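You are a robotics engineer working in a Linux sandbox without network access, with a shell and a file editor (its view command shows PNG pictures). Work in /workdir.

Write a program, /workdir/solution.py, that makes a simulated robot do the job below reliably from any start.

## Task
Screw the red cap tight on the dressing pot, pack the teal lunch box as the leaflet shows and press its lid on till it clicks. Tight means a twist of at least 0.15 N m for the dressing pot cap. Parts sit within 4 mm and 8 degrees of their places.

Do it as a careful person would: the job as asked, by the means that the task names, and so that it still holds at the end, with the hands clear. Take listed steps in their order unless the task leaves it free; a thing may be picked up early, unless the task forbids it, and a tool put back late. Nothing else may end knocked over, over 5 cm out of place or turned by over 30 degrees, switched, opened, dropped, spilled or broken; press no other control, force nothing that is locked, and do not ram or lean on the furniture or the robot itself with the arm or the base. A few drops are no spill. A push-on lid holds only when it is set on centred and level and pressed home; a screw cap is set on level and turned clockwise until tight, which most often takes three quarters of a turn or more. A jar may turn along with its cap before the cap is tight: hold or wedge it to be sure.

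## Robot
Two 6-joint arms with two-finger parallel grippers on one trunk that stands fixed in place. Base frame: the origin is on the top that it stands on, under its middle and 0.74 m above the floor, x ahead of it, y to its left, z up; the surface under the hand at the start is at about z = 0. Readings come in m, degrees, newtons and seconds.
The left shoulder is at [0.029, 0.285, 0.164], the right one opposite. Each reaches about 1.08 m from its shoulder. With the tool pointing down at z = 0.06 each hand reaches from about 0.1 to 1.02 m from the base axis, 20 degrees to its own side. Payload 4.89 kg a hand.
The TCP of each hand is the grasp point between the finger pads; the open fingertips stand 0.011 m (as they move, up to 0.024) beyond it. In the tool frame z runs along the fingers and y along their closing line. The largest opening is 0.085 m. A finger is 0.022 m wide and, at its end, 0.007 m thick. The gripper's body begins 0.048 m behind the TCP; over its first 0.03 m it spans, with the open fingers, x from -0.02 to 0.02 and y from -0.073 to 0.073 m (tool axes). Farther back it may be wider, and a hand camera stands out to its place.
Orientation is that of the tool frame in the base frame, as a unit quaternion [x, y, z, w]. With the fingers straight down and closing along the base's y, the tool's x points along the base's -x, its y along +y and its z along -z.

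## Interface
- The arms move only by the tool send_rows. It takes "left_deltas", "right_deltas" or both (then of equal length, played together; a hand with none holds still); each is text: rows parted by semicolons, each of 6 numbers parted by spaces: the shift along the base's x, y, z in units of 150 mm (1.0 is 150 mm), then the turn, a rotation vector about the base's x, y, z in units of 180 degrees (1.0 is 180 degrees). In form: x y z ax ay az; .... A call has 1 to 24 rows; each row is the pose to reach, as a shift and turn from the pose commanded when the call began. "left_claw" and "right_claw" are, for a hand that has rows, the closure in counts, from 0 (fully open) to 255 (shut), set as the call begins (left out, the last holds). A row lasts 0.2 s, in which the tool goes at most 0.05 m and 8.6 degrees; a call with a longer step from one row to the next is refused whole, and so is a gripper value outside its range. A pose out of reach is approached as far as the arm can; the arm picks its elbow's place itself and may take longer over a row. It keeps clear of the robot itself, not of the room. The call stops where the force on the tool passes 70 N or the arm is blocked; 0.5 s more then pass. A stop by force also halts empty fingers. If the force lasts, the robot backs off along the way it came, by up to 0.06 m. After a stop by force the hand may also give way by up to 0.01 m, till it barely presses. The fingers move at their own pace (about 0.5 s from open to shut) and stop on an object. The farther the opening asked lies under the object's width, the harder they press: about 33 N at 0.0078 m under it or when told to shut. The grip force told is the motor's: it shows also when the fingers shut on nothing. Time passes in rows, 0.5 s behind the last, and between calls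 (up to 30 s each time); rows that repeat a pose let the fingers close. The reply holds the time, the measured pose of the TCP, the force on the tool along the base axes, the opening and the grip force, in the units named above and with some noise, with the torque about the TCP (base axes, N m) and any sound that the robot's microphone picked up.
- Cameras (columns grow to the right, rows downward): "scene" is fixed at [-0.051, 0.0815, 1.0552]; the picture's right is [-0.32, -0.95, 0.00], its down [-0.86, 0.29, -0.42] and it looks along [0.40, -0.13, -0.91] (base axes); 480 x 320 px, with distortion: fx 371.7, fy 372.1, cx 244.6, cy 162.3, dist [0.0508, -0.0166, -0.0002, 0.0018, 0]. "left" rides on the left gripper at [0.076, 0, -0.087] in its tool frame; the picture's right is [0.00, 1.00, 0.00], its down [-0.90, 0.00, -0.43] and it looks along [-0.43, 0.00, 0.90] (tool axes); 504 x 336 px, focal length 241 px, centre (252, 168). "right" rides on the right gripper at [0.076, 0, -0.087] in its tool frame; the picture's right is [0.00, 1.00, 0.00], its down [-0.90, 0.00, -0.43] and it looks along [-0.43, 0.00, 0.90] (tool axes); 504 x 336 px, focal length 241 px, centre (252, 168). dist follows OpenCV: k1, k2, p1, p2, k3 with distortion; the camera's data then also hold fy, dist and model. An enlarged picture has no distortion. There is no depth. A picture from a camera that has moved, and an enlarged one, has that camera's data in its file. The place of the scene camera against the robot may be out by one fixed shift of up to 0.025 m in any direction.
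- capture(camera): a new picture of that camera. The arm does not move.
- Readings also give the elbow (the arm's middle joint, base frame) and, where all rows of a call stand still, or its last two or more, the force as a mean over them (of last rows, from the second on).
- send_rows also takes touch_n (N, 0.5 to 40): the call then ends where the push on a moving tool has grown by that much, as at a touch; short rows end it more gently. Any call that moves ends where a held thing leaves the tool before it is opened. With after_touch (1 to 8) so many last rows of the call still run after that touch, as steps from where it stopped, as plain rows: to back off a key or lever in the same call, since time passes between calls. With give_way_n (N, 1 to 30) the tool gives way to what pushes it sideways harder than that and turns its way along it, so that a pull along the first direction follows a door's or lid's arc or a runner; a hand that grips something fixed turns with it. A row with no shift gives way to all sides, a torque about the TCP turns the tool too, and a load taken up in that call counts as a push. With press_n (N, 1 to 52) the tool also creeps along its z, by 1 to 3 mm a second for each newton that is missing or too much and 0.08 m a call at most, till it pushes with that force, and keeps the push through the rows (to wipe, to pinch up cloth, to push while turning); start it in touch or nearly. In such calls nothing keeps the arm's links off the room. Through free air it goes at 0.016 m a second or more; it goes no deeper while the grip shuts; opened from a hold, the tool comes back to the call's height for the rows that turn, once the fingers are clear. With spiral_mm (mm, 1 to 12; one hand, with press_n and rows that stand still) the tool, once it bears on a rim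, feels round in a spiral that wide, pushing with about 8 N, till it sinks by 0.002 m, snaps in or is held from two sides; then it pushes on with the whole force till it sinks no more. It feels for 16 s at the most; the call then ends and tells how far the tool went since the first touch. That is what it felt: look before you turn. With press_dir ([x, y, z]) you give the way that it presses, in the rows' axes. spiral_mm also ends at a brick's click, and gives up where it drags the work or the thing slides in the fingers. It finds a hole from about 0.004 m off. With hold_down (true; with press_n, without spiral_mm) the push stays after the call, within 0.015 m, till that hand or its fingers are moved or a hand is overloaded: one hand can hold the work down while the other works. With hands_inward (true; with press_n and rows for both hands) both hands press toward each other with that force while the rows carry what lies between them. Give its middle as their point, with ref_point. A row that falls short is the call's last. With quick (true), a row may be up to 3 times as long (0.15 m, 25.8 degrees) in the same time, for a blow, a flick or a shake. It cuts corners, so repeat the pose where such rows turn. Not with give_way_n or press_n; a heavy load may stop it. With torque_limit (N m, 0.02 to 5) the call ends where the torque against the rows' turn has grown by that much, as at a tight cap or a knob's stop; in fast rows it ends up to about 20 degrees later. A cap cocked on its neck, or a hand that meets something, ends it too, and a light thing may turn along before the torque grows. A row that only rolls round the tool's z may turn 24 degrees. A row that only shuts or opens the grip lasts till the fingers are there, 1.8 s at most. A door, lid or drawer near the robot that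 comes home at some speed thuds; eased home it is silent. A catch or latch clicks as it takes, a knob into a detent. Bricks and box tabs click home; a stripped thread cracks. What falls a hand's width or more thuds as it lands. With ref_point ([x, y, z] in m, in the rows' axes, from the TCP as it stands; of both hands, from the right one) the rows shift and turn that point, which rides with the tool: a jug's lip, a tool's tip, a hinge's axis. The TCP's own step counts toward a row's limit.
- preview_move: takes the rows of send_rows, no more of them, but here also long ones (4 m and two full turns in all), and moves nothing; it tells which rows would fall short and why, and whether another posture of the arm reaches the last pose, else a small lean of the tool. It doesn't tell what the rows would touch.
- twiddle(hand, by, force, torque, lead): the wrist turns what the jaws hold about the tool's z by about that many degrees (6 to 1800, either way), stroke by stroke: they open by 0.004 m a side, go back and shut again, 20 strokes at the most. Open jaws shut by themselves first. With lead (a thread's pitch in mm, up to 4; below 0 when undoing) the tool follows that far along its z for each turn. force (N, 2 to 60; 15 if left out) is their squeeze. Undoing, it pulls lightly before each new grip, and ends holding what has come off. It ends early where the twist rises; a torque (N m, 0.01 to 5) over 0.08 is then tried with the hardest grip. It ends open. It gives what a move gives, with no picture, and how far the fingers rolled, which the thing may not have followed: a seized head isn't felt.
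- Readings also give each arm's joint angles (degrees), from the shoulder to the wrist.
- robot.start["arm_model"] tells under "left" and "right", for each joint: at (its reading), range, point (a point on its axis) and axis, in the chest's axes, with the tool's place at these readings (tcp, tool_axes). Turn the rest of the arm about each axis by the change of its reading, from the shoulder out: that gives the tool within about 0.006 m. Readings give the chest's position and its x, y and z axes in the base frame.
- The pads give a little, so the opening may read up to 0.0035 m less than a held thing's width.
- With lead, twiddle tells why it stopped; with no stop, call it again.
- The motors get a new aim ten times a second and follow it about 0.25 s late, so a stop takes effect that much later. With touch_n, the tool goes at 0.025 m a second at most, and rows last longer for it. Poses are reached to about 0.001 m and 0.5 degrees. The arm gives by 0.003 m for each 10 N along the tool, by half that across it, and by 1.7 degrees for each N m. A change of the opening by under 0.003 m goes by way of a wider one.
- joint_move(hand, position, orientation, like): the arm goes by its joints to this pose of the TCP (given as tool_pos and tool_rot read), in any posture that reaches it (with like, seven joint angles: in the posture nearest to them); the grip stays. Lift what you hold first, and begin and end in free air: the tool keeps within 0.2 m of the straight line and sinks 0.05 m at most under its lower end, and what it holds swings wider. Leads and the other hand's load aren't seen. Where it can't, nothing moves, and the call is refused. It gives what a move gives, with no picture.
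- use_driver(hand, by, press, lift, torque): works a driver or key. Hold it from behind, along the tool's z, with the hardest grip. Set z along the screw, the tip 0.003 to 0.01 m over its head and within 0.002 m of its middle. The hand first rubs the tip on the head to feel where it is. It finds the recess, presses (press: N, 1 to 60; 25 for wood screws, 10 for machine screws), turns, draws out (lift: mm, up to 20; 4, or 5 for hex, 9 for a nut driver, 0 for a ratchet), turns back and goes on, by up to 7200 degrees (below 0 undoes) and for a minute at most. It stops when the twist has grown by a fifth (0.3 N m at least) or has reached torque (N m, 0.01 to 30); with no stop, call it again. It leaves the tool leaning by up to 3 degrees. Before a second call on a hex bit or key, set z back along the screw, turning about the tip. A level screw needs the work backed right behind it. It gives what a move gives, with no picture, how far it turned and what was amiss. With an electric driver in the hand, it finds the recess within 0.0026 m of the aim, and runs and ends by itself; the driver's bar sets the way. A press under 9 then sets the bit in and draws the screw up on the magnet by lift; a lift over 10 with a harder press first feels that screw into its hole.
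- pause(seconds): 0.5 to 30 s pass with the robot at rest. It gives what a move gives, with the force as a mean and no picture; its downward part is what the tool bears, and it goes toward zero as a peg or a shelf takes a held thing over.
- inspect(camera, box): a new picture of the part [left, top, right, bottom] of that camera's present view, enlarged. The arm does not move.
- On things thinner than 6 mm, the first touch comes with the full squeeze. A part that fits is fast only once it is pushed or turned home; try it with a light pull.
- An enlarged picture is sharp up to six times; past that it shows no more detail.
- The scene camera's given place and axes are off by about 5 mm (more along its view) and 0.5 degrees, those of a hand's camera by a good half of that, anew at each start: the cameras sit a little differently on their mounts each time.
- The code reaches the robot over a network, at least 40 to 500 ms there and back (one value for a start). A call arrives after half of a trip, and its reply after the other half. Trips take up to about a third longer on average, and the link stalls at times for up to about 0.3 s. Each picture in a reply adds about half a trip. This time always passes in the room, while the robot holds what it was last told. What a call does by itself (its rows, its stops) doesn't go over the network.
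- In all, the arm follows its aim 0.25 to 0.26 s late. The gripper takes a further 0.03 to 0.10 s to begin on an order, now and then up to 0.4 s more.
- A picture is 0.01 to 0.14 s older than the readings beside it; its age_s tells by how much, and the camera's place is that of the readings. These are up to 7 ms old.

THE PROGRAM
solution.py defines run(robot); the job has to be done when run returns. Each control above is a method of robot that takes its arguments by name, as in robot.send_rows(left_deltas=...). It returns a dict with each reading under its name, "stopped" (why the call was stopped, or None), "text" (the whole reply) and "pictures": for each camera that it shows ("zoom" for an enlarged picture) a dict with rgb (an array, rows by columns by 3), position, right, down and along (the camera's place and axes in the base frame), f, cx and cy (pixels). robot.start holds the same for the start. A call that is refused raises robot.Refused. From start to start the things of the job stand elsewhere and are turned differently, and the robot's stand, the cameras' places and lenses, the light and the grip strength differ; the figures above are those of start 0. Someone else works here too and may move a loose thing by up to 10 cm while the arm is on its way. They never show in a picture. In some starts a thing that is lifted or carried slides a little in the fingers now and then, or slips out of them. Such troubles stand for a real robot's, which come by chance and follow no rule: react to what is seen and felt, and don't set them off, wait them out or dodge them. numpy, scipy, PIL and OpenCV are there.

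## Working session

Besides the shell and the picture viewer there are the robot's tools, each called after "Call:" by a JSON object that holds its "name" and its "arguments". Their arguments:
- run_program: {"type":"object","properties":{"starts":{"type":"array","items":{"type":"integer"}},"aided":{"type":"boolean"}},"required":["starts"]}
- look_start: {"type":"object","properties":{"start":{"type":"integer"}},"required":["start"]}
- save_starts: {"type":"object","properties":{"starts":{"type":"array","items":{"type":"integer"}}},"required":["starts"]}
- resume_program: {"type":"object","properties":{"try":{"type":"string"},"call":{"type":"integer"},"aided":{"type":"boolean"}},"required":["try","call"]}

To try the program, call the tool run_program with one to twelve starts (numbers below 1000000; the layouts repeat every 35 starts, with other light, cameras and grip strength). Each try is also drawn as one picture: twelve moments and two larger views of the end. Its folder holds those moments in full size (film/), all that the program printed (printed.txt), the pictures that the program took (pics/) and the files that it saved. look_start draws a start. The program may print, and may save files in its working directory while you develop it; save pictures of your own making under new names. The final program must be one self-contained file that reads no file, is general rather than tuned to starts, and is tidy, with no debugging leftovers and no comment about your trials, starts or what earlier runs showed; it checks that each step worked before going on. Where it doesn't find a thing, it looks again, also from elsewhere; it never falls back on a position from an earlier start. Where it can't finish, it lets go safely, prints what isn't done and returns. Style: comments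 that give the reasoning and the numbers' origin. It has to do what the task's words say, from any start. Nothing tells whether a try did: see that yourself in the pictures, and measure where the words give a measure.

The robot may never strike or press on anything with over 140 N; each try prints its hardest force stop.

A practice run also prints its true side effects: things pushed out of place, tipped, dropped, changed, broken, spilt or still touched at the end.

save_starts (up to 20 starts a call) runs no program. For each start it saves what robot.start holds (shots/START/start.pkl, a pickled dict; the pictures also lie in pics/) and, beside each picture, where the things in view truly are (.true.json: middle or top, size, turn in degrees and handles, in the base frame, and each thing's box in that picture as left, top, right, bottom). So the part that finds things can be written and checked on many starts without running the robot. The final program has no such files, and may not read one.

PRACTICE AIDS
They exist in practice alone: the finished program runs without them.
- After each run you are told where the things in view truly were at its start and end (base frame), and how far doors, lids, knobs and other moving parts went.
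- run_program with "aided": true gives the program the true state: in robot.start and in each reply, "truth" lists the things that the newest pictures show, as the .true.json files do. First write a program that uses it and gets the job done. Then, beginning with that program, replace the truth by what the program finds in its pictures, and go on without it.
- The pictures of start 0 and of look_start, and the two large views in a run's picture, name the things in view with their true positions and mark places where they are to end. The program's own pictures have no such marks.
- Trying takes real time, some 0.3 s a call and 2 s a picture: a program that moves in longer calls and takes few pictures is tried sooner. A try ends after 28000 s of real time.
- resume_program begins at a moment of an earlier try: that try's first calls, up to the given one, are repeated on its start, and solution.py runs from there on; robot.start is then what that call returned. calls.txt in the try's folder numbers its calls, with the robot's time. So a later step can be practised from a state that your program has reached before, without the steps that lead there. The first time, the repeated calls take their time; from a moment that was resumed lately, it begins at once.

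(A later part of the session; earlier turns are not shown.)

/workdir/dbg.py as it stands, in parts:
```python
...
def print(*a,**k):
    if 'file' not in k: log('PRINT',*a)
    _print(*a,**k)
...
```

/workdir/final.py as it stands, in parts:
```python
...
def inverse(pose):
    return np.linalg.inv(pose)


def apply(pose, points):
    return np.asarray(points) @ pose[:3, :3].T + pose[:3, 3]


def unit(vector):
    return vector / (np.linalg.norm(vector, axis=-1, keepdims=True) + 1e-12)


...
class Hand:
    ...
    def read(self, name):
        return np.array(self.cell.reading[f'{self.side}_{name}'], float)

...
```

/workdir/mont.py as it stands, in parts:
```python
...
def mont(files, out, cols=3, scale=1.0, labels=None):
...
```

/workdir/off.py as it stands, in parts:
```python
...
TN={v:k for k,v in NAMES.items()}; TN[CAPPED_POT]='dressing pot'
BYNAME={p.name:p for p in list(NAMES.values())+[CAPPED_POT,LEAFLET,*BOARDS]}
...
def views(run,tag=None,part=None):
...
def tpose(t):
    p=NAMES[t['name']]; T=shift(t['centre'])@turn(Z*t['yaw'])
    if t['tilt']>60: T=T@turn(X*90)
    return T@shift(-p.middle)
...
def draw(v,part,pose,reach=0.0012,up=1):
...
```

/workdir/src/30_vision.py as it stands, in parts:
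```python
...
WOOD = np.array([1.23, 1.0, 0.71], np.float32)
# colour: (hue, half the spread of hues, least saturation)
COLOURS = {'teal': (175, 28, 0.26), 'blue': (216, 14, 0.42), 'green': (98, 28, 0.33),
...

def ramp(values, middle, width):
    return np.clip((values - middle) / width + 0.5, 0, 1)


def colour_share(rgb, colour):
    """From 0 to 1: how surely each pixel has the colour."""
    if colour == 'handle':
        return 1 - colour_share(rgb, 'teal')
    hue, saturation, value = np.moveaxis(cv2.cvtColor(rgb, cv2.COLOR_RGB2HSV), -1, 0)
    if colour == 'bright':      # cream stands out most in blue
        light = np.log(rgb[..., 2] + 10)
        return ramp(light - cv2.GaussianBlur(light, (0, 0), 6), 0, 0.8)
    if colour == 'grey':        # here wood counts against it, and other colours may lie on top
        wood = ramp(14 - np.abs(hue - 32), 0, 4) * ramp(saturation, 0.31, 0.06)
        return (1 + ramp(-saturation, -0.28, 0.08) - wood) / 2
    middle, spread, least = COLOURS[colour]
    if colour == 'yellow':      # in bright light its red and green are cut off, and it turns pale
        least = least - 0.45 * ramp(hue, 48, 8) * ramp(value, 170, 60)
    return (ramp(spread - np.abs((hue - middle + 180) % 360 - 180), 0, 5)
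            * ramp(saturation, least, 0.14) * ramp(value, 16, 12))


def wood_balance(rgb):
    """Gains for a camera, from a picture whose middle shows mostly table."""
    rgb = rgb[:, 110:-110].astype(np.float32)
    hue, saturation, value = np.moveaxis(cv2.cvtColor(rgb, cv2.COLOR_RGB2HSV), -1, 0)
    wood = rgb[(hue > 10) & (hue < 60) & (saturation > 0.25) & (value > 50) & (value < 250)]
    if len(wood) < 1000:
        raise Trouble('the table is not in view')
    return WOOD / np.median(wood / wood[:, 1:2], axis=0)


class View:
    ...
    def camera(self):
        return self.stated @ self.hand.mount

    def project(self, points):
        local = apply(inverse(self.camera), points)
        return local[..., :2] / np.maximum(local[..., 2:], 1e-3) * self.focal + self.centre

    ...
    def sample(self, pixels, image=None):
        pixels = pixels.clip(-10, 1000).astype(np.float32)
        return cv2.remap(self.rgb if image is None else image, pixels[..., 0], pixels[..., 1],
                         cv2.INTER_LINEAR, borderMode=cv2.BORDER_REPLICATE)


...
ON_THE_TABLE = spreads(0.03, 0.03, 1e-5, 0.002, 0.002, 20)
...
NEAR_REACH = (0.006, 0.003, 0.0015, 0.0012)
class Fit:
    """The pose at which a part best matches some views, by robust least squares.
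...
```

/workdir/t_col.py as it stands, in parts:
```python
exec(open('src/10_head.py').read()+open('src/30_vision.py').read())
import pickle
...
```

View /workdir/v/m.png

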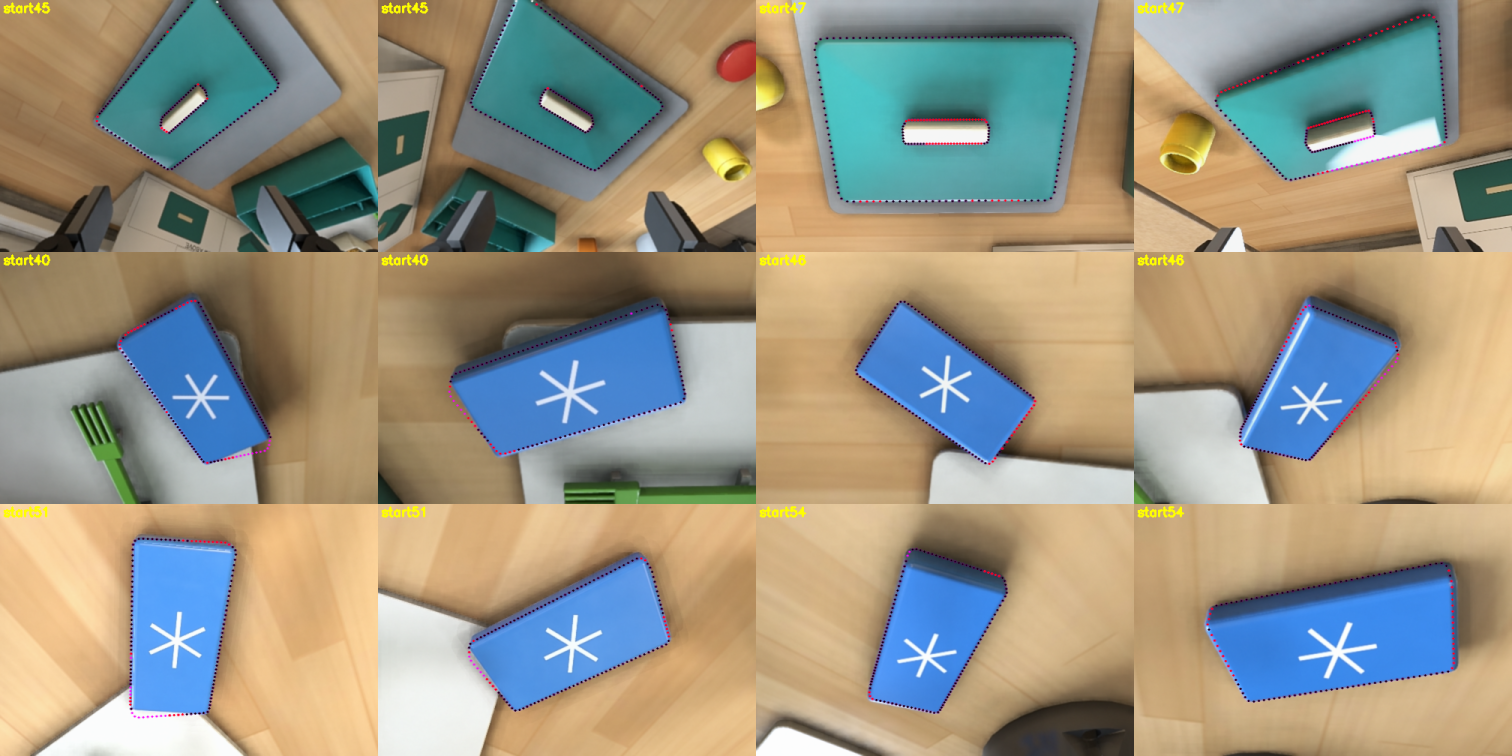

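```bash
cd /workdir && grep -h "examine" runs/018*/log.txt | sed 's/^\[[^]]*\] examine //' | sort -s -k1,1 | cut -c1-150
```

```text
cap at [  75. -281.    7.] err [-0.3 -0.1 -0. ] tilt 0.0/0 dyaw -0.0 sh [0.75 0.8 ] n [114  90] doubt 0.1
cap at [100. -72.  12.] err [ 0.2 -0.1  4.6] tilt 16.8/0 dyaw -0.0 sh [0.77 0.96] n [120 120] doubt 0.1
cap at [ 105. -289.    6.] err [ 0.6  0.1 -0.7] tilt 2.0/0 dyaw -0.0 sh [0.96 0.82] n [114 112] doubt 0.1
cap at [ 225. -351.    5.] err [-0.4 -0.6 -1.7] tilt 2.5/0 dyaw -0.0 sh [0.96 0.88] n [103 120] doubt 0.1
cap at [ 223. -159.   10.] err [-0.3 -0.8 -1.7] tilt 21.7/15 dyaw 0.0 sh [0.65 0.97] n [110 108] doubt 0.2
cap at [ 231. -361.   15.] err [-0.2 -0.   0. ] tilt 0.0/0 dyaw 0.0 sh [0.99 0.89] n [112 118] doubt 0.0
cap at [ 407. -488.    9.] err [1.1 0.4 1.6] tilt 1.3/0 dyaw 0.0 sh [0.75 0.7 ] n [110 115] doubt 0.1
cap at [412. -49.  15.] err [-0.2 -0.5 -0. ] tilt 0.0/0 dyaw 0.0 sh [0.57 0.75] n [120 120] doubt 0.0
cap at [  23. -256.    6.] err [ 0.6 -0.8 -1.4] tilt 5.0/0 dyaw -0.0 sh [0.66 0.92] n [104 120] doubt 0.1
cap at [197. -92.   7.] err [-0.2 -0.3 -0. ] tilt 0.0/0 dyaw -0.0 sh [0.85 0.75] n [108 106] doubt 0.1
chickpea tub at [ 217. -132.   34.] err [-1.  -0.8  0.4] tilt 12.8/11 dyaw 0.4 sh [0.72 0.61] n [120 115] doubt 0.1
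chickpea tub at [ 216. -128.   34.] err [-1.7  2.7  0.1] tilt 4.4/11 dyaw 0.1 sh [0.91 0.24] n [120 120] doubt 0.2
chickpea tub at [  59. -294.   30.] err [-0.5  0.6  2. ] tilt 1.2/0 dyaw 0.3 sh [1.   0.89] n [120 120] doubt 0.1
chickpea tub at [  59. -294.   30.] err [-0.1  0.9  1.9] tilt 1.6/0 dyaw 0.6 sh [0.99 0.93] n [120 120] doubt 0.1
chickpea tub at [107.  20.  31.] err [-1.7  0.4  2.8] tilt 0.4/0 dyaw 0.2 sh [0.9  0.77] n [90 91] doubt 0.1
chickpea tub at [109.  21.  30.] err [-0.4  0.6  1.8] tilt 4.9/0 dyaw 0.3 sh [0.79 0.53] n [ 89 120] doubt 0.2
chickpea tub at [138.  95.  28.] err [ 0.3 -0.5  0. ] tilt 0.0/0 dyaw 0.7 sh [0.88 0.56] n [120 120] doubt 0.1
chickpea tub at [138.  95.  28.] err [ 0.  -0.2 -0. ] tilt 0.0/0 dyaw 0.4 sh [0.78 0.88] n [120 120] doubt 0.1
chickpea tub at [ 128. -258.   26.] err [-0.8 -0.5 -2.2] tilt 1.3/0 dyaw -0.0 sh [0.79 0.86] n [120 120] doubt 0.2
chickpea tub at [ 129. -258.   27.] err [-0.2 -0.5 -1.4] tilt 0.7/0 dyaw 0.0 sh [0.98 0.73] n [120 120] doubt 0.1
chickpea tub at [190. -21.  28.] err [-0.9  0.  -0. ] tilt 0.0/0 dyaw 0.6 sh [0.38 0.95] n [120 120] doubt 0.1
chickpea tub at [197. -21.  29.] err [ 5.9 -0.2  0.7] tilt 97.5/0 dyaw -79.6 sh [0.54 0.39] n [120 120] doubt 0.2
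chickpea tub at [147. -81.  28.] err [-0.5  0.2 -0. ] tilt 0.0/0 dyaw 0.1 sh [0.9  0.64] n [120 120] doubt 0.1
chickpea tub at [147. -81.  28.] err [ 0.4  0.1 -0. ] tilt 0.0/0 dyaw 1.2 sh [0.61 0.64] n [120 120] doubt 0.1
chickpea tub at [ 243. -183.   36.] err [-0.9  0.4  0.4] tilt 0.7/0 dyaw 0.9 sh [0.67 0.92] n [109 120] doubt 0.1
chickpea tub at [ 243. -183.   36.] err [-0.6  0.1 -0. ] tilt 0.0/0 dyaw -0.1 sh [0.73 0.7 ] n [120  89] doubt 0.0
chickpea tub at [ 166. -196.   40.] err [ 1.9 -0.5  6.1] tilt 111.7/12 dyaw -16.5 sh [0.57 0.78] n [120 120] doubt 0.2
chickpea tub at [ 163. -196.   36.] err [-0.8 -0.6  1.7] tilt 11.9/12 dyaw 0.5 sh [0.94 0.85] n [111 120] doubt 0.2
chickpea tub at [ 267. -250.   28.] err [ 4.  -0.5 -8. ] tilt 0.0/0 dyaw 0.0 sh [0.54 0.32] n [114 120] doubt 0.1
chickpea tub at [ 263. -249.   35.] err [ 0.1 -0.5 -1.3] tilt 4.8/0 dyaw 1.0 sh [0.61 0.69] n [113 120] doubt 0.1
dressing pot at [ 128. -236.   21.] err [-0.5 -0.9  0.2] tilt 90.8/90 dyaw 0.0 sh [0.95 0.96] n [131 130] doubt 0.1
dressing pot at [ 128. -235.   22.] err [-0.4 -0.3  0.9] tilt 89.3/90 dyaw 0.0 sh [0.95 0.89] n [133 114] doubt 0.2
dressing pot at [ 134. -156.   28.] err [0.1 0.4 0. ] tilt 0.0/0 dyaw 0.0 sh [0.82 0.79] n [120 121] doubt 0.1
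dressing pot at [ 133. -156.   28.] err [-0.6  0.3 -0. ] tilt 0.0/0 dyaw 0.0 sh [0.51 0.79] n [113 120] doubt 0.1
dressing pot at [ 165. -156.   28.] err [0.7 1.1 0. ] tilt 0.0/0 dyaw -0.0 sh [0.74 0.46] n [121 114] doubt 0.1
dressing pot at [ 165. -156.   28.] err [ 0.9  0.5 -0. ] tilt 0.0/0 dyaw -0.0 sh [0.5 0.8] n [107 113] doubt 0.1
dressing pot at [ 129. -255.   23.] err [ 0.8 -2.  -5.5] tilt 176.6/0 dyaw -0.0 sh [1.   0.64] n [103 122] doubt 0.2
dressing pot at [ 128. -254.   23.] err [-0.2 -0.6 -5.4] tilt 177.6/0 dyaw -0.0 sh [0.62 0.99] n [118 101] doubt 0.2
dressing pot at [ 258. -431.   20.] err [-0.6 -0.5 -1.2] tilt 86.2/90 dyaw 0.0 sh [0.92 0.96] n [120 128] doubt 0.2
dressing pot at [ 259. -431.   21.] err [-0.1 -0.4  0.1] tilt 89.9/90 dyaw -0.0 sh [0.92 0.98] n [128 108] doubt 0.1
dressing pot at [ 358. -477.   21.] err [-0.4  0.3 -7. ] tilt 179.6/0 dyaw 0.0 sh [0.56 0.91] n [114 101] doubt 0.2
dressing pot at [ 358. -476.   21.] err [-0.3  0.7 -7. ] tilt 179.7/0 dyaw -0.0 sh [0.84 0.51] n [115 113] doubt 0.2
dressing pot at [ 235. -360.   36.] err [ 0. -0. -0.] tilt 0.0/0 dyaw 0.0 sh [0.91 0.8 ] n [120 128] doubt 0.0
dressing pot at [ 235. -360.   36.] err [-0.  -0.2  0. ] tilt 0.0/0 dyaw 0.0 sh [0.98 0.88] n [125 113] doubt 0.1
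dressing pot at [ 130. -257.   26.] err [ 1.1 -0.  -1.6] tilt 2.1/0 dyaw 0.0 sh [0.71 0.66] n [ 97 127] doubt 0.1
dressing pot at [ 129. -257.   28.] err [-0.4  0.3 -0. ] tilt 0.0/0 dyaw -0.0 sh [0.58 1.  ] n [128 111] doubt 0.1
dressing pot at [  96. -110.   28.] err [0.1 0.7 0. ] tilt 0.0/0 dyaw -0.0 sh [0.31 0.86] n [120 115] doubt 0.1
dressing pot at [  96. -111.   28.] err [-0.1  0.3 -0. ] tilt 0.0/0 dyaw 0.0 sh [1.   0.75] n [115 125] doubt 0.1
dressing pot at [  86. -114.   22.] err [-1.4  1.9 -6.2] tilt 0.8/0 dyaw -0.0 sh [0.38 0.06] n [120 113] doubt 0.2
dressing pot at [  87. -115.   24.] err [ 0.2  1.1 -4.1] tilt 4.1/0 dyaw -0.0 sh [0.49 0.3 ] n [108 110] doubt 0.2
fork at [282. 250.  21.] err [-0.1  0.1  0.8] tilt 10.2/0 dyaw 0.1 sh [0.99 0.9 ] n [171 145] doubt 0.1
fork at [285. 316.  19.] err [-0.8  0.2 -0.9] tilt 5.5/0 dyaw 0.3 sh [0.93 0.96] n [139 161] doubt 0.2
fork at [307. 250.  20.] err [ 0.5 -0.8  0. ] tilt 0.0/0 dyaw 0.0 sh [0.56 0.88] n [142 187] doubt 0.1
fork at [307. 300.  19.] err [ 0.9  0.8 -0.8] tilt 5.2/0 dyaw 0.2 sh [0.56 1.  ] n [146 188] doubt 0.1
fork at [273. 266.  19.] err [-0.1 -0.4 -1.3] tilt 0.4/0 dyaw -0.0 sh [0.95 0.8 ] n [187 139] doubt 0.1
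fork at [324. 204.  21.] err [-0.7 -0.5  1.4] tilt 18.6/0 dyaw -0.2 sh [0.86 0.89] n [183 142] doubt 0.2
fork at [292. 239.  20.] err [-0.4  0.3  0. ] tilt 0.0/0 dyaw 0.4 sh [0.85 0.98] n [150 158] doubt 0.1
fork at [311. 359.  22.] err [0.5 0.4 1.9] tilt 1.9/0 dyaw -0.2 sh [0.98 0.78] n [181 137] doubt 0.2
fork at [285. 296.  20.] err [-0.1 -1.1  0. ] tilt 0.0/0 dyaw -0.3 sh [0.91 0.58] n [188 138] doubt 0.1
fork at [324. 126.  20.] err [-0.2 -1.5  0.1] tilt 25.4/0 dyaw -0.6 sh [0.68 0.84] n [150 159] doubt 0.2
ice brick at [170. 214.  14.] err [ 1.2  3.3 -1.3] tilt 8.1/9 dyaw -0.0 sh [0.76 0.95] n [ 94 120] doubt 0.3
ice brick at [ 52. 219.   6.] err [-0.7 -0.  -1.8] tilt 2.1/0 dyaw 0.3 sh [0.88 0.9 ] n [120 120] doubt 0.1
ice brick at [230. 184.  21.] err [-0.9  0.8  5. ] tilt 15.4/0 dyaw -0.4 sh [0.62 0.82] n [120 120] doubt 0.2
ice brick at [161. 244.  13.] err [-0.1  0.5  0.4] tilt 7.4/6 dyaw 0.0 sh [0.75 1.  ] n [120 120] doubt 0.2
ice brick at [114. 186.  14.] err [0.9 1.1 1.7] tilt 5.2/5 dyaw 0.5 sh [0.89 0.79] n [120 120] doubt 0.2
ice brick at [228. 175.  16.] err [-1.  -0.7  0. ] tilt 0.0/0 dyaw -0.0 sh [0.72 0.82] n [120 120] doubt 0.1
ice brick at [176. 104.  16.] err [-0.5  1.4  2.7] tilt 12.9/5 dyaw 0.5 sh [0.72 0.84] n [120 120] doubt 0.2
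ice brick at [228. 431.  16.] err [ 0.7  0.5 -0. ] tilt 0.0/0 dyaw -0.2 sh [1.   0.67] n [120 120] doubt 0.1
ice brick at [ 41. 235.   7.] err [-0.5  1.2 -1.4] tilt 1.1/0 dyaw -0.5 sh [0.98 0.73] n [120 120] doubt 0.1
ice brick at [223. 103.  17.] err [0.4 0.6 1.4] tilt 11.8/0 dyaw -0.1 sh [0.79 0.49] n [120 120] doubt 0.2
lid at [ 370. -367.   24.] err [-0.8  0.  -0.1] tilt 3.3/3 dyaw 0.3 sh [0.89 0.87] n [149 167] doubt 0.2
lid at [ 349. -228.   27.] err [-0.8 -0.5  1.2] tilt 0.4/0 dyaw 0.3 sh [0.85 0.97] n [188 155] doubt 0.2
lid at [ 368. -249.   26.] err [0.6 0.2 0. ] tilt 0.0/0 dyaw 0.5 sh [0.68 0.95] n [173 169] doubt 0.1
lid at [ 371. -205.   26.] err [-0.2  0.7 -0. ] tilt 0.0/0 dyaw 0.1 sh [0.98 0.94] n [158 163] doubt 0.1
lid at [ 395. -265.   26.] err [-0.6  0.3  0.3] tilt 0.8/0 dyaw 0.1 sh [0.85 0.65] n [189 181] doubt 0.1
lid at [ 396. -315.   26.] err [-0.1  0.  -0. ] tilt 0.0/0 dyaw 0.3 sh [0.86 0.47] n [189 180] doubt 0.1
lid at [ 395. -315.   26.] err [-0.6 -0.2  0.5] tilt 0.7/0 dyaw 0.1 sh [0.85 0.82] n [189 180] doubt 0.1
lid at [ 382. -207.   26.] err [ 0.4 -0.3  0. ] tilt 0.0/0 dyaw 0.1 sh [0.99 0.61] n [168 186] doubt 0.1
lid at [ 298. -358.   26.] err [-0.   0.7  0.8] tilt 3.4/4 dyaw 0.3 sh [0.83 0.79] n [173 155] doubt 0.2
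lid at [ 389. -433.   26.] err [ 0.  -0.  -0.1] tilt 0.6/0 dyaw -0.0 sh [0.95 0.65] n [184 159] doubt 0.2
salad tub at [461. 259.  26.] err [ 0.7 -1.1 -0. ] tilt 6.1/5 dyaw 0.2 sh [1.   0.72] n [109 109] doubt 0.2
salad tub at [402. 349.  28.] err [0.6 0.8 0. ] tilt 0.0/0 dyaw -0.1 sh [0.63 0.83] n [116 116] doubt 0.1
salad tub at [416. 349.  30.] err [-0.5 -0.   1.9] tilt 0.4/0 dyaw 0.3 sh [1.   0.81] n [116 116] doubt 0.1
salad tub at [421. 366.  28.] err [ 0.5  0.9 -0. ] tilt 0.0/0 dyaw -0.0 sh [1.   0.98] n [116 116] doubt 0.1
salad tub at [419. 301.  28.] err [ 0.8 -0.6  0.3] tilt 0.6/0 dyaw -0.1 sh [0.98 0.72] n [116 116] doubt 0.2
salad tub at [406. 170.  29.] err [ 0.4 -0.8  0.8] tilt 1.1/0 dyaw -0.2 sh [0.91 0.88] n [116 116] doubt 0.2
salad tub at [446. 305.  28.] err [ 0.3 -0.5  0.5] tilt 7.7/8 dyaw -0.4 sh [1. 1.] n [116 116] doubt 0.2
salad tub at [416. 417.  28.] err [ 0.8 -0.1  0.3] tilt 0.6/0 dyaw -0.2 sh [0.84 0.77] n [116 116] doubt 0.2
salad tub at [379. 391.  30.] err [0.8 0.2 1.8] tilt 0.8/0 dyaw -0.6 sh [0.73 0.84] n [116 116] doubt 0.1
salad tub at [417. 112.  30.] err [0.1 0.  1.7] tilt 1.2/0 dyaw -0.3 sh [0.98 0.56] n [116 116] doubt 0.2
```

```bash
cd /workdir && cat t_prof.py mont.py; cat > t_side.py <<'E'
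exec(open('off.py').read())
p=BYNAME[sys.argv[1]]; ims=[];lab=[]
for r in sorted(glob.glob('runs/018*')):
    V=[v for v in views(r,'examine',p) if v.focal>245]
    for v in V[:2]:
        t=v.truth.get(TN[p])
        if not t or t['tilt']>1: continue
        pose=tpose(t); eye=apply(inverse(pose),v.camera[:3,3])
        # vertical profile on the side that faces the camera most
        k=np.argmax(np.abs(eye[:2])); n=np.zeros(3); n[k]=np.sign(eye[k])
        if not p.turns: n=unit(eye*[1,1,0]); k=0
        P=[n*(p.size[k]/2-0.006)+Z*p.size[2]]+[n*p.size[k]/2+Z*p.size[2]*f for f in(0.8,0.6,0.4,0.2)]+[n*(p.size[k]/2+d) for d in(0.001,0.003,0.008)]
        px=v.project(apply(pose,np.array(P)))
        c=v.sample(px[None])[0]; h=cv2.cvtColor(c[None],cv2.COLOR_RGB2HSV)[0]
        print(r[-2:],f'{np.linalg.norm(px[1]-px[4]):4.1f}px',' | '.join(f'{a:3.0f} {b:.2f} {c:3.0f}' for a,b,c in h))
E
python t_side.py "ice brick"; echo; python t_side.py "cap"; echo; python t_side.py "dressing pot"|head -14; echo; python t_side.py "chickpea tub"|head -14; echo;  python t_side.py lid
```

```text
exec(open('off.py').read())
rows=[]
def strip(v,part,pose,span=0.005):
    out=[]
    for col,pts,o in outline_points(v,part,pose):
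        if col=='handle' or not len(pts): continue
        P=apply(pose,pts); k=np.linspace(-span,span,61)[None,:,None]/v.pixel_size(P)[:,None,None]
        out.append(v.sample(v.project(P)[:,None]+k*o[:,None]))
    s=np.clip(np.vstack(out).transpose(1,0,2)[::-1,:,::-1],0,255).astype(np.uint8); s=cv2.resize(s,(500,61),interpolation=cv2.INTER_NEAREST); s[30,::4]=255; s[0]=0
    return cv2.resize(s,None,fx=1,fy=1.5)
for r in ('018_start44','018_start49','018_start45'):
    V=[v for v in views(r,'calibrate')][1:5]; t=V[-1].truth['teal lunch box']
    h=V[0].hand; h.mount=np.eye(4); f=Fit(BOX,V,tpose(t),ON_THE_TABLE,hand=h)
    rows+=[strip(v,BOX,f.pose) for v in V[1:]]
for r in ('018_start40','018_start45','018_start53','018_start56'):
  for p in (POT,CHICKPEAS):
    V=views(r,'examine',p)[1::2]; t=V[-1].truth[TN[p]]; f=Fit(p,V,tpose(t),ON_THE_TABLE,NEAR_REACH); print(r,p.name,f.shares.round(2),[round(v.pixel_size(f.pose[:3,3])*1000,2) for v in V])
    rows+=[strip(v,p,f.pose) for v in V[:3]]
mont(rows,'v/m.png',3)
import sys, cv2, numpy as np
def mont(files, out, cols=3, scale=1.0, labels=None):
    ims=[cv2.imread(f) if isinstance(f,str) else f for f in files]
    h=max(i.shape[0] for i in ims); w=max(i.shape[1] for i in ims)
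    rows=(len(ims)+cols-1)//cols
    M=np.zeros((rows*h,cols*w,3),np.uint8)
    for k,i in enumerate(ims):
        i=i.copy()
        if labels: cv2.putText(i,str(labels[k]),(4,16),0,0.55,(0,255,255),2)
        M[k//cols*h:k//cols*h+i.shape[0],k%cols*w:k%cols*w+i.shape[1]]=i
    if scale!=1: M=cv2.resize(M,None,fx=scale,fy=scale,interpolation=cv2.INTER_AREA if scale<1 else cv2.INTER_CUBIC)
    cv2.imwrite(out,M)
if __name__=='__main__':
    mont(sys.argv[3:],sys.argv[1],int(sys.argv[2]),labels=[f.split('/')[-1][:-4] for f in sys.argv[3:]])
38  5.9px 215 0.65 186 | 215 0.59 159 | 214 0.66 173 | 215 0.62 184 | 216 0.60 189 | 216 0.59 190 | 215 0.55 152 |  32 0.45 139
38 11.6px 215 0.68 194 | 219 0.63 148 | 221 0.53 125 | 221 0.56 115 | 227 0.37  92 |  34 0.43  83 |  33 0.43  98 |  35 0.39 164
40  7.8px 212 0.72 191 | 221 0.37  96 | 243 0.13  84 | 315 0.06  74 |  27 0.24  69 |  33 0.44  78 |  33 0.44  92 |  35 0.43 128
40 11.2px 213 0.69 209 | 210 0.48  86 | 211 0.41  78 | 209 0.42  75 | 206 0.24  71 | 145 0.04  81 |  39 0.17  97 |  37 0.42  65
47 12.8px 212 0.70 247 | 214 0.63 184 | 215 0.45 138 | 215 0.43 130 | 215 0.44 114 | 152 0.03 134 | 170 0.03 162 | 171 0.03 201
47  4.7px 213 0.69 227 | 215 0.37 207 | 211 0.29 240 | 193 0.13 247 | 214 0.47 228 | 209 0.26 240 | 215 0.34 186 | 186 0.03 145
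53 12.2px 214 0.70 172 | 215 0.67 193 | 217 0.58 174 | 218 0.58 165 | 219 0.43 140 | 152 0.01 132 | 143 0.00 139 | 208 0.03 166
53 15.3px 214 0.69 204 | 215 0.44  97 | 217 0.32  86 | 217 0.32  81 | 281 0.04  62 |  32 0.44  52 |  33 0.43  64 |  31 0.41  91
54 14.3px 214 0.73 225 | 212 0.55  98 | 212 0.49  88 | 210 0.47  80 | 211 0.47  72 |  36 0.32  58 |  36 0.34  72 |  34 0.36 104
54 18.9px 213 0.75 239 | 215 0.66 162 | 218 0.53 111 | 217 0.55 106 | 219 0.46  77 |  33 0.40 122 |  32 0.40 146 |  34 0.40 171
56  9.4px 211 0.68 216 | 212 0.58 165 | 214 0.44 153 | 216 0.31 143 | 216 0.22 133 |  98 0.03 141 |  80 0.03 166 |  44 0.06 185
56  1.5px 210 0.68 206 | 218 0.36  92 | 217 0.41 100 | 217 0.44 107 | 217 0.47 114 | 218 0.37  93 |  30 0.38  83 |  30 0.50  89

35 18.9px   3 0.73 164 |   9 0.79 102 |  10 0.79  95 |  11 0.80  80 |  13 0.80  59 |  31 0.46 115 |  31 0.46 141 |  35 0.44 172
35 19.0px   2 0.70 130 |  13 0.82  81 |  13 0.84  77 |  13 0.85  76 |  24 0.88  83 |  48 0.68 201 |  47 0.67 206 |  48 0.64 208
38 12.4px   4 0.67 176 |  11 0.78  89 |  13 0.76  83 |  16 0.77  75 |  18 0.75  62 |  32 0.53  72 |  30 0.50  91 |  32 0.46 150
38  4.2px   4 0.70 169 |  13 0.62 128 |  16 0.67 122 |  17 0.69 112 |  22 0.62 107 |  30 0.48 113 |  29 0.49 123 |  31 0.47 148
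40 20.3px   3 0.77 186 |   4 0.78 204 |   5 0.78 195 |   5 0.78 181 |   5 0.77 168 |  24 0.48 142 |  33 0.43 165 |  32 0.43 192
40 20.0px   3 0.75 201 |   8 0.79 114 |  10 0.79 106 |  11 0.78 100 |  12 0.78  77 |  32 0.40 144 |  36 0.40 168 |  35 0.39 198
45  2.0px   3 0.68 169 |   4 0.70 133 |   3 0.66 147 |   3 0.64 157 |   3 0.64 162 |   5 0.72 126 |  31 0.44 122 |  31 0.43 154
45 21.8px   2 0.69 182 |   5 0.78 134 |   6 0.71 118 |   7 0.70 104 |   6 0.70  89 |  30 0.44  95 |  35 0.40 146 |  34 0.40 176
47 11.2px   4 0.73 217 |   1 0.66 188 |   1 0.65 169 |   1 0.64 158 |   1 0.53 142 | 226 0.06 122 | 233 0.05 138 | 227 0.05 156
47  2.7px   1 0.72 212 |   5 0.72 119 |   4 0.76 126 |   4 0.78 141 |   3 0.71 177 |   5 0.72 120 |  29 0.50 103 |  29 0.48 144
51 10.7px   1 0.54 211 |   6 0.70 125 |  10 0.69 112 |  12 0.67  98 |  14 0.66  84 |  31 0.44  97 |  32 0.45 117 |  32 0.40 197
51 11.6px   3 0.63 215 |  10 0.74 132 |  12 0.72 116 |  13 0.69  99 |  15 0.67  84 |  29 0.45 131 |  30 0.45 147 |  33 0.42 204
53 13.8px   3 0.71 137 |   5 0.76  96 |  10 0.75  87 |  12 0.76  83 |  12 0.74  81 |  27 0.53  67 |  30 0.49  75 |  29 0.51 113
53 15.1px 360 0.62 147 |   5 0.72 118 |   4 0.72  93 |   4 0.71  82 |   4 0.73  74 | 354 0.20  50 | 224 0.06  51 | 222 0.07  99
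54  1.4px   3 0.73 184 | 356 0.47 204 | 357 0.54 188 | 359 0.60 177 |   0 0.66 173 | 356 0.43 207 |  34 0.40 123 |  34 0.39 161
54 24.0px   1 0.66 160 |   8 0.81 108 |   8 0.83  99 |   8 0.83  87 |   8 0.86  70 |  31 0.37  81 |  32 0.38  93 |  31 0.41 122
56 11.5px   2 0.71 230 |   8 0.84 133 |  10 0.80 134 |  10 0.82 121 |  10 0.83 100 |  30 0.51  95 |  31 0.50 127 |  33 0.48 175
56 10.9px   2 0.71 232 |   9 0.81 143 |  10 0.80 139 |  11 0.81 125 |  11 0.82 108 |  31 0.50  89 |  32 0.48 137 |  33 0.44 199

38 40.5px  46 0.84  97 |  48 0.69 160 |  43 0.80 120 |  41 0.79 116 |  40 0.74 111 |  32 0.51  79 |  31 0.44 126 |  33 0.44 152
38 42.7px  43 0.21 108 |  44 0.84 202 |  44 0.84 198 |  43 0.83 184 |  42 0.82 159 |  31 0.46 128 |  31 0.47 135 |  32 0.50 153
40 45.0px  44 0.90 102 |  51 0.74 247 |  51 0.72 251 |  49 0.74 222 |  48 0.75 199 |  36 0.53 122 |  33 0.48 138 |  34 0.47 178
40 41.4px  42 0.47 151 |  42 0.79 176 |  41 0.82 183 |  40 0.82 170 |  39 0.81 150 |  32 0.50  91 |  32 0.50 113 |  32 0.49 158
45  5.2px  45 0.87  81 |  51 0.58 228 |  52 0.66 226 |  52 0.60 222 |  54 0.34 237 |  52 0.54 223 |  48 0.54 205 |  32 0.50 156
45 68.1px  41 0.31 110 |  41 0.77 148 |  41 0.80 152 |  40 0.81 148 |  40 0.82 136 |  33 0.44  70 |  34 0.42 101 |  35 0.41 141
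47 42.4px  45 0.91  99 |  51 0.71 170 |  52 0.68 153 |  48 0.65 138 |  44 0.63 115 |  31 0.46 137 |  32 0.45 161 |  34 0.45 175
47 37.4px  41 0.70 131 |  63 0.32 246 |  57 0.52 241 |  51 0.64 224 |  49 0.66 185 |  30 0.53 115 |  31 0.53 132 |  32 0.53 156
51 10.4px  45 0.96  80 |  43 0.50 181 |  44 0.57 197 |  46 0.70 216 |  50 0.63 234 |  49 0.65 230 |  44 0.57 197 |  68 0.00 123
51 73.8px  46 0.95 113 |  44 0.78 173 |  44 0.78 169 |  42 0.77 163 |  41 0.77 156 |  40 0.38  41 |  41 0.59  27 |  41 0.59  27
53  8.6px  44 0.95  62 |  48 0.66 183 |  51 0.68 206 |  50 0.68 223 |  48 0.71 207 |  48 0.72 208 |  51 0.67 209 |  32 0.55 116
53 70.2px  41 0.42 103 |  40 0.83 158 |  40 0.83 157 |  40 0.83 152 |  39 0.83 143 |  34 0.45  87 |  34 0.44 115 |  34 0.45 136
54 42.8px  49 0.85 102 |  44 0.76 147 |  39 0.83 147 |  38 0.82 139 |  38 0.79 126 |  32 0.46  83 |  32 0.45 102 |  31 0.47 133
54 40.6px  49 0.89  79 |  54 0.68 233 |  53 0.70 221 |  52 0.71 198 |  51 0.70 174 |  31 0.44 110 |  33 0.45 123 |  34 0.46 150

38 58.3px  35 0.29  78 |  26 0.85 128 |  25 0.84 122 |  26 0.86 110 |  25 0.79  79 |  31 0.49  88 |  32 0.50  95 |  32 0.48 113
38 54.0px  32 0.74  66 |  26 0.83 140 |  26 0.84 137 |  25 0.83 128 |  25 0.83  94 |  32 0.49  97 |  31 0.48 114 |  34 0.44 163
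40 21.8px  37 0.52 104 |  24 0.68  77 |  25 0.70  98 |  27 0.60  91 |  29 0.72  39 |  31 0.57  44 |  31 0.58  51 |  31 0.57  59
40 37.6px  30 0.87  37 |  27 0.81 151 |  26 0.78 138 |  25 0.67 131 |  27 0.59 105 |  33 0.47 107 |  33 0.46 117 |  33 0.46 146
45 29.4px  30 0.63 117 |  22 0.76 132 |  24 0.71 141 |  24 0.61 133 |  31 0.45  78 |  32 0.43 115 |  31 0.44 123 |  31 0.44 133
45 39.3px  29 0.88  41 |  24 0.85 196 |  24 0.85 194 |  23 0.81 160 |  24 0.70 110 |  28 0.49  94 |  28 0.51 105 |  28 0.52 122
46  4.6px  20 0.94  31 |  31 0.72 234 |  30 0.75 221 |  28 0.78 195 |  27 0.80 167 |  28 0.78 194 |  30 0.65 231 |  30 0.50 136
46 36.0px  32 0.78  41 |  26 0.81 154 |  25 0.79 147 |  25 0.74 139 |  26 0.66 105 |  33 0.42 101 |  33 0.43 112 |  33 0.41 143
47 38.6px  29 0.80 107 |  25 0.86 221 |  25 0.85 219 |  24 0.82 192 |  23 0.76 142 |  31 0.48 125 |  30 0.47 144 |  32 0.46 179
47 40.9px  28 0.64 122 |  25 0.82 230 |  24 0.80 215 |  25 0.76 200 |  24 0.69 145 |  31 0.48 115 |  30 0.49 134 |  31 0.48 173
51 29.9px  31 0.30 173 |  26 0.84 220 |  25 0.80 214 |  25 0.70 192 |  26 0.58 143 |  29 0.48 150 |  30 0.48 162 |  31 0.48 186
51 34.2px  32 0.55 135 |  27 0.63 193 |  27 0.71 185 |  27 0.70 164 |  27 0.60 120 |  28 0.52 111 |  28 0.51 116 |  29 0.51 140
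53 43.8px  30 0.85  60 |  25 0.85 170 |  25 0.85 176 |  24 0.78 173 |  24 0.64 166 |  34 0.40  85 |  32 0.40  87 |  32 0.42  97
53 16.5px  29 0.63 105 |  23 0.75 139 |  20 0.57 132 |  16 0.39 100 | 357 0.05  63 | 347 0.02  64 |  10 0.01  65 |  37 0.05  79

38  9.9px 181 0.60 133 | 178 0.51 130 | 174 0.44 132 | 171 0.56 105 | 167 0.51  84 | 207 0.12  87 | 215 0.11  92 | 209 0.12 112
38  5.5px 185 0.58 134 | 184 0.61 118 | 183 0.59 106 | 182 0.51  89 | 185 0.31  86 | 207 0.12  78 | 212 0.13  91 | 211 0.12 107
40  2.3px 180 0.62 114 | 172 0.48  74 | 172 0.48  75 | 171 0.49  75 | 171 0.49  75 | 171 0.35  68 | 201 0.12  45 | 203 0.09  82
40  6.5px 182 0.55 117 | 181 0.55 114 | 181 0.57 110 | 179 0.60 104 | 176 0.54  93 | 159 0.10  77 | 164 0.02  60 |  34 0.46  91
45  9.8px 181 0.59 142 | 177 0.58 118 | 174 0.57 106 | 171 0.51  91 | 164 0.36  84 | 181 0.10  88 | 208 0.11 101 |  31 0.15  94
45  9.5px 180 0.56 128 | 177 0.55 114 | 174 0.55  99 | 168 0.48  86 | 159 0.31  79 | 161 0.07  73 | 204 0.09  79 |  56 0.04  82
46  1.1px 181 0.57 102 | 181 0.47  79 | 180 0.50  81 | 180 0.53  83 | 180 0.55  84 | 181 0.40  71 | 202 0.13  47 | 201 0.11  72
46 20.5px 182 0.54 123 | 182 0.57 123 | 181 0.55 122 | 173 0.43 109 | 175 0.57  70 | 197 0.14  57 | 210 0.10  67 | 209 0.12 101
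47  1.4px 180 0.55 166 | 176 0.22  74 | 174 0.27  87 | 173 0.31 103 | 172 0.36 107 | 176 0.22  74 | 201 0.07  77 | 204 0.08 108
47 20.0px 182 0.55 159 | 182 0.57 164 | 180 0.58 145 | 177 0.54 103 | 176 0.56  61 | 182 0.13  38 | 208 0.10  52 | 207 0.10  98
51  1.0px 179 0.53 145 | 176 0.39 109 | 175 0.43 112 | 175 0.47 116 | 175 0.51 119 | 177 0.31  98 | 203 0.08  82 | 205 0.09 113
51 20.2px 182 0.53 137 | 181 0.52 136 | 179 0.52 123 | 174 0.55  93 | 174 0.56  56 | 197 0.12  51 | 204 0.10  67 | 209 0.10 108
53  3.0px 176 0.56  90 | 162 0.19  43 | 164 0.25  48 | 164 0.31  54 | 165 0.36  59 | 163 0.25  48 | 126 0.01  41 |  13 0.03  66
53 22.5px 180 0.50 115 | 179 0.50 108 | 180 0.52 104 | 167 0.49  68 | 166 0.49  39 | 131 0.04  27 | 271 0.04  37 | 220 0.08  74
56  1.1px 176 0.51 194 | 165 0.30 102 | 165 0.33 103 | 165 0.37 105 | 165 0.39 107 | 167 0.19  96 | 216 0.03  97 | 202 0.02 120
56 17.9px 181 0.53 182 | 181 0.54 178 | 180 0.56 158 | 179 0.58 128 | 179 0.47  88 | 191 0.07  88 | 211 0.07 102 | 209 0.07 142
```

```bash
cd /workdir && python - <<'E'
import re
s=open('src/30_vision.py').read()
a=s.index("# colour: (hue, half the spread"); b=s.index("def ramp(")
s=s[:a]+'''# colour: the least saturation at each of some hues.  Light from the wood pulls the hue of a shaded
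# side toward the wood's own, and takes the saturation out of blue.
COLOURS = {'red': {-16: 0.42, 8: 0.42, 19: 0.64}, 'orange': {13: 0.58, 26: 0.58, 31: 0.63},
           'yellow': {37: 0.66, 46: 0.55, 68: 0.55}, 'green': {70: 0.33, 126: 0.33},
           'teal': {147: 0.24, 185: 0.24, 200: 0.30}, 'blue': {203: 0.30, 212: 0.22, 240: 0.18}}


'''+s[b:]
a=s.index("    middle, spread, least = COLOURS[colour]"); b=s.index("def wood_balance")
s=s[:a]+'''    hue, hues = (hue + 60) % 360 - 60, list(COLOURS[colour])
    least = np.interp(hue, hues, list(COLOURS[colour].values())).astype(np.float32)
    if colour == 'yellow':      # in bright light its red and green are cut off, and it turns pale
        least -= 0.45 * ramp(hue, 48, 8) * ramp(value, 170, 60)
    return ramp(np.minimum(hue - hues[0], hues[-1] - hue), 0, 4) * ramp(saturation, least, 0.14) * ramp(value, 16, 12)


'''+s[b:]
open('src/30_vision.py','w').write(s)
E
time python t_ex.py "lid,ice brick,cap,dressing pot,chickpea tub"
```

```text
   start45 14 0 [-0.26  1.29 -2.    0.12  0.06 -2.05  0.15  0.96  0.95  0.88  2.5 ]
   start47 14 0 [-0.38  0.02 -0.    0.    0.35 -0.6   0.27  0.59  0.48  0.65  0.  ]
lid 10 med [-0.23  0.14  0.    0.    0.27  0.05  0.31  0.77  0.65  0.81  2.45] mad [0.19 0.3  0.   0.   0.18 0.27 0.1  0.05 0.13 0.03 1.55] min [0.59 0.48 0.65] 1.3s
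   start40 18 0 [-1.32  1.    1.89  1.66 -0.97  1.89  1.66  0.91  0.82  0.8   7.78]
   start56 18 0 [-0.63 -0.48  1.59  5.08 -0.23  1.47  5.13  0.69  0.65  0.82  1.66]
ice brick 9 med [-0.63  0.05  0.    0.69 -0.15 -0.01  1.59  0.82  0.78  0.8   4.  ] mad [0.5  0.53 0.71 0.78 0.31 1.28 0.91 0.02 0.04 0.02 1.31] min [0.69 0.62 0.73] 0.8s
   start40 46 0 [ 0.49  0.26 -0.67  2.54 -0.   -0.68  2.18  0.96  0.96  0.86  1.97]
   start45 46 0 [-0.62 -0.6  -1.82  2.19  0.   -1.83  2.11  0.93  0.86  0.85  1.43]
   start53 46 0 [ 0.25 -0.08 -1.43  4.43 -0.   -1.22  5.07  0.75  0.66  0.89  0.83]
   start54 46 0 [ 0.55 -0.19 -1.24  3.38  0.   -1.24  3.23  0.75  0.68  0.85  1.51]
cap 10 med [ 0.08 -0.03 -0.34  0.43  0.   -0.54  2.16  0.95  0.91  0.86  3.13] mad [0.38 0.14 0.42 0.82 0.   0.69 1.12 0.04 0.07 0.01 1.1 ] min [0.75 0.66 0.85] 0.5s
   start45 38 0 [ -0.6   -1.09  -3.01 176.63   0.    -3.08 176.74   0.8    0.63   0.66   1.76]
   start45 42 0 [ -0.37  -0.54  -5.58 177.43  -0.    -5.5  177.51   0.87   0.76   0.67   1.82]
dressing pot 20 med [0.06 0.2  0.   0.76 0.   0.27 0.92 0.86 0.78 0.67 2.18] mad [0.25 0.37 0.44 0.53 0.   0.48 0.34 0.05 0.07 0.05 0.72] min [0.73 0.61 0.52] 2.4s
   start38 30 0 [-0.44  0.91  2.02  1.   -0.05  2.05  1.03  0.82  0.81  0.69  5.87]
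   start38 34 0 [-0.13  1.18  1.82  0.99  0.52  1.83  0.99  0.8   0.77  0.68  2.75]
   start40 30 0 [-0.7   0.53  2.74  1.74  0.06  2.72  1.78  0.84  0.8   0.44 10.02]
   start40 34 0 [0.38 0.94 1.96 2.44 0.18 2.05 2.54 0.73 0.6  0.38 7.65]
   start45 30 0 [0.09 0.13 2.1  1.4  0.31 2.11 1.4  0.85 0.8  0.45 8.28]
   start46 34 0 [ 0.16  0.43 -0.    0.   -0.23 -0.2   1.02  0.59  0.53  0.4   1.61]
   start47 34 0 [-0.17  0.25  1.51  3.25  0.21  1.51  3.28  0.79  0.72  0.43 11.12]
   start51 30 0 [ 0.45 -0.09  0.    0.    0.11  0.55  0.31  0.6   0.53  0.44  6.14]
   start51 34 0 [ 0.11 -0.11 -1.24  0.41 -0.15 -1.31  0.43  0.64  0.54  0.47  9.09]
   start53 30 0 [-0.97  0.12  1.77  2.13  0.79  1.78  2.14  0.79  0.76  0.45 10.99]
   start53 34 0 [ 0.01  0.78 -0.    0.    0.29  0.63  3.45  0.62  0.54  0.43  7.97]
   start54 30 12 [0.34 0.25 2.09 2.01 0.91 2.25 2.71 0.63 0.5  0.44 8.07]
   start54 34 12 [-0.71 -1.35  2.02 -0.84  0.64  2.01 -0.83  0.67  0.67  0.47 17.2 ]
   start56 30 0 [ 0.19  0.41  0.61  1.07 -0.15  0.64  1.1   0.61  0.55  0.52 15.17]
   start56 34 0 [ -3.72  -0.86   5.68 100.29   5.56   5.67 100.3    0.7    0.6    0.52  14.14]
chickpea tub 20 med [-0.15  0.23  1.46  1.22  0.24  1.47  1.39  0.78  0.69  0.44  8.02] mad [0.33 0.25 0.59 1.05 0.29 0.61 1.02 0.06 0.1  0.03 2.19] min [0.59 0.5  0.34] 4.6s
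real	2m45.416s
user	2m59.648s
sys	0m0.633s
```

```bash
cd /workdir && cat > t_one.py <<'E'
exec(open('off.py').read())
ims=[];lab=[]
for spec in sys.argv[1:]:
    n,r,i=spec.split(':'); p=BYNAME[n]; V=[v for v in views(f'018_start{r}','examine',p) if int(i)<=v.id<int(i)+4][1::2]; t=V[-1].truth[TN[p]]
    f=Fit(p,V,tpose(t),ON_THE_TABLE,NEAR_REACH); print(spec,f.shares.round(2),f.tried,f.hits)
    for v in V:
        im=draw(v,p,f.pose,up=2); c=(v.project(apply(f.pose,p.middle))*2).astype(int); x=int(np.clip(c[0]-250,0,508)); y=int(np.clip(c[1]-250,0,172)); ims.append(im[y:y+500,x:x+500]); lab.append(r)
mont(ims,'v/m.png',4,0.8,lab)
E
python t_one.py "dressing pot:45:38" "dressing pot:53:38" "chickpea tub:38:30" "chickpea tub:56:34" "chickpea tub:46:34" "chickpea tub:51:30"
```

```text
dressing pot:45:38 [0.8  0.56] [149 173] [119  97]
dressing pot:53:38 [0.91 0.66] [146 175] [133 116]
chickpea tub:38:30 [0.69 0.64] [172 172] [118 110]
chickpea tub:56:34 [0.47 0.46] [165 172] [78 79]
chickpea tub:46:34 [0.64 0.53] [172 172] [110  91]
chickpea tub:51:30 [0.53 0.67] [172 172] [ 92 116]
```

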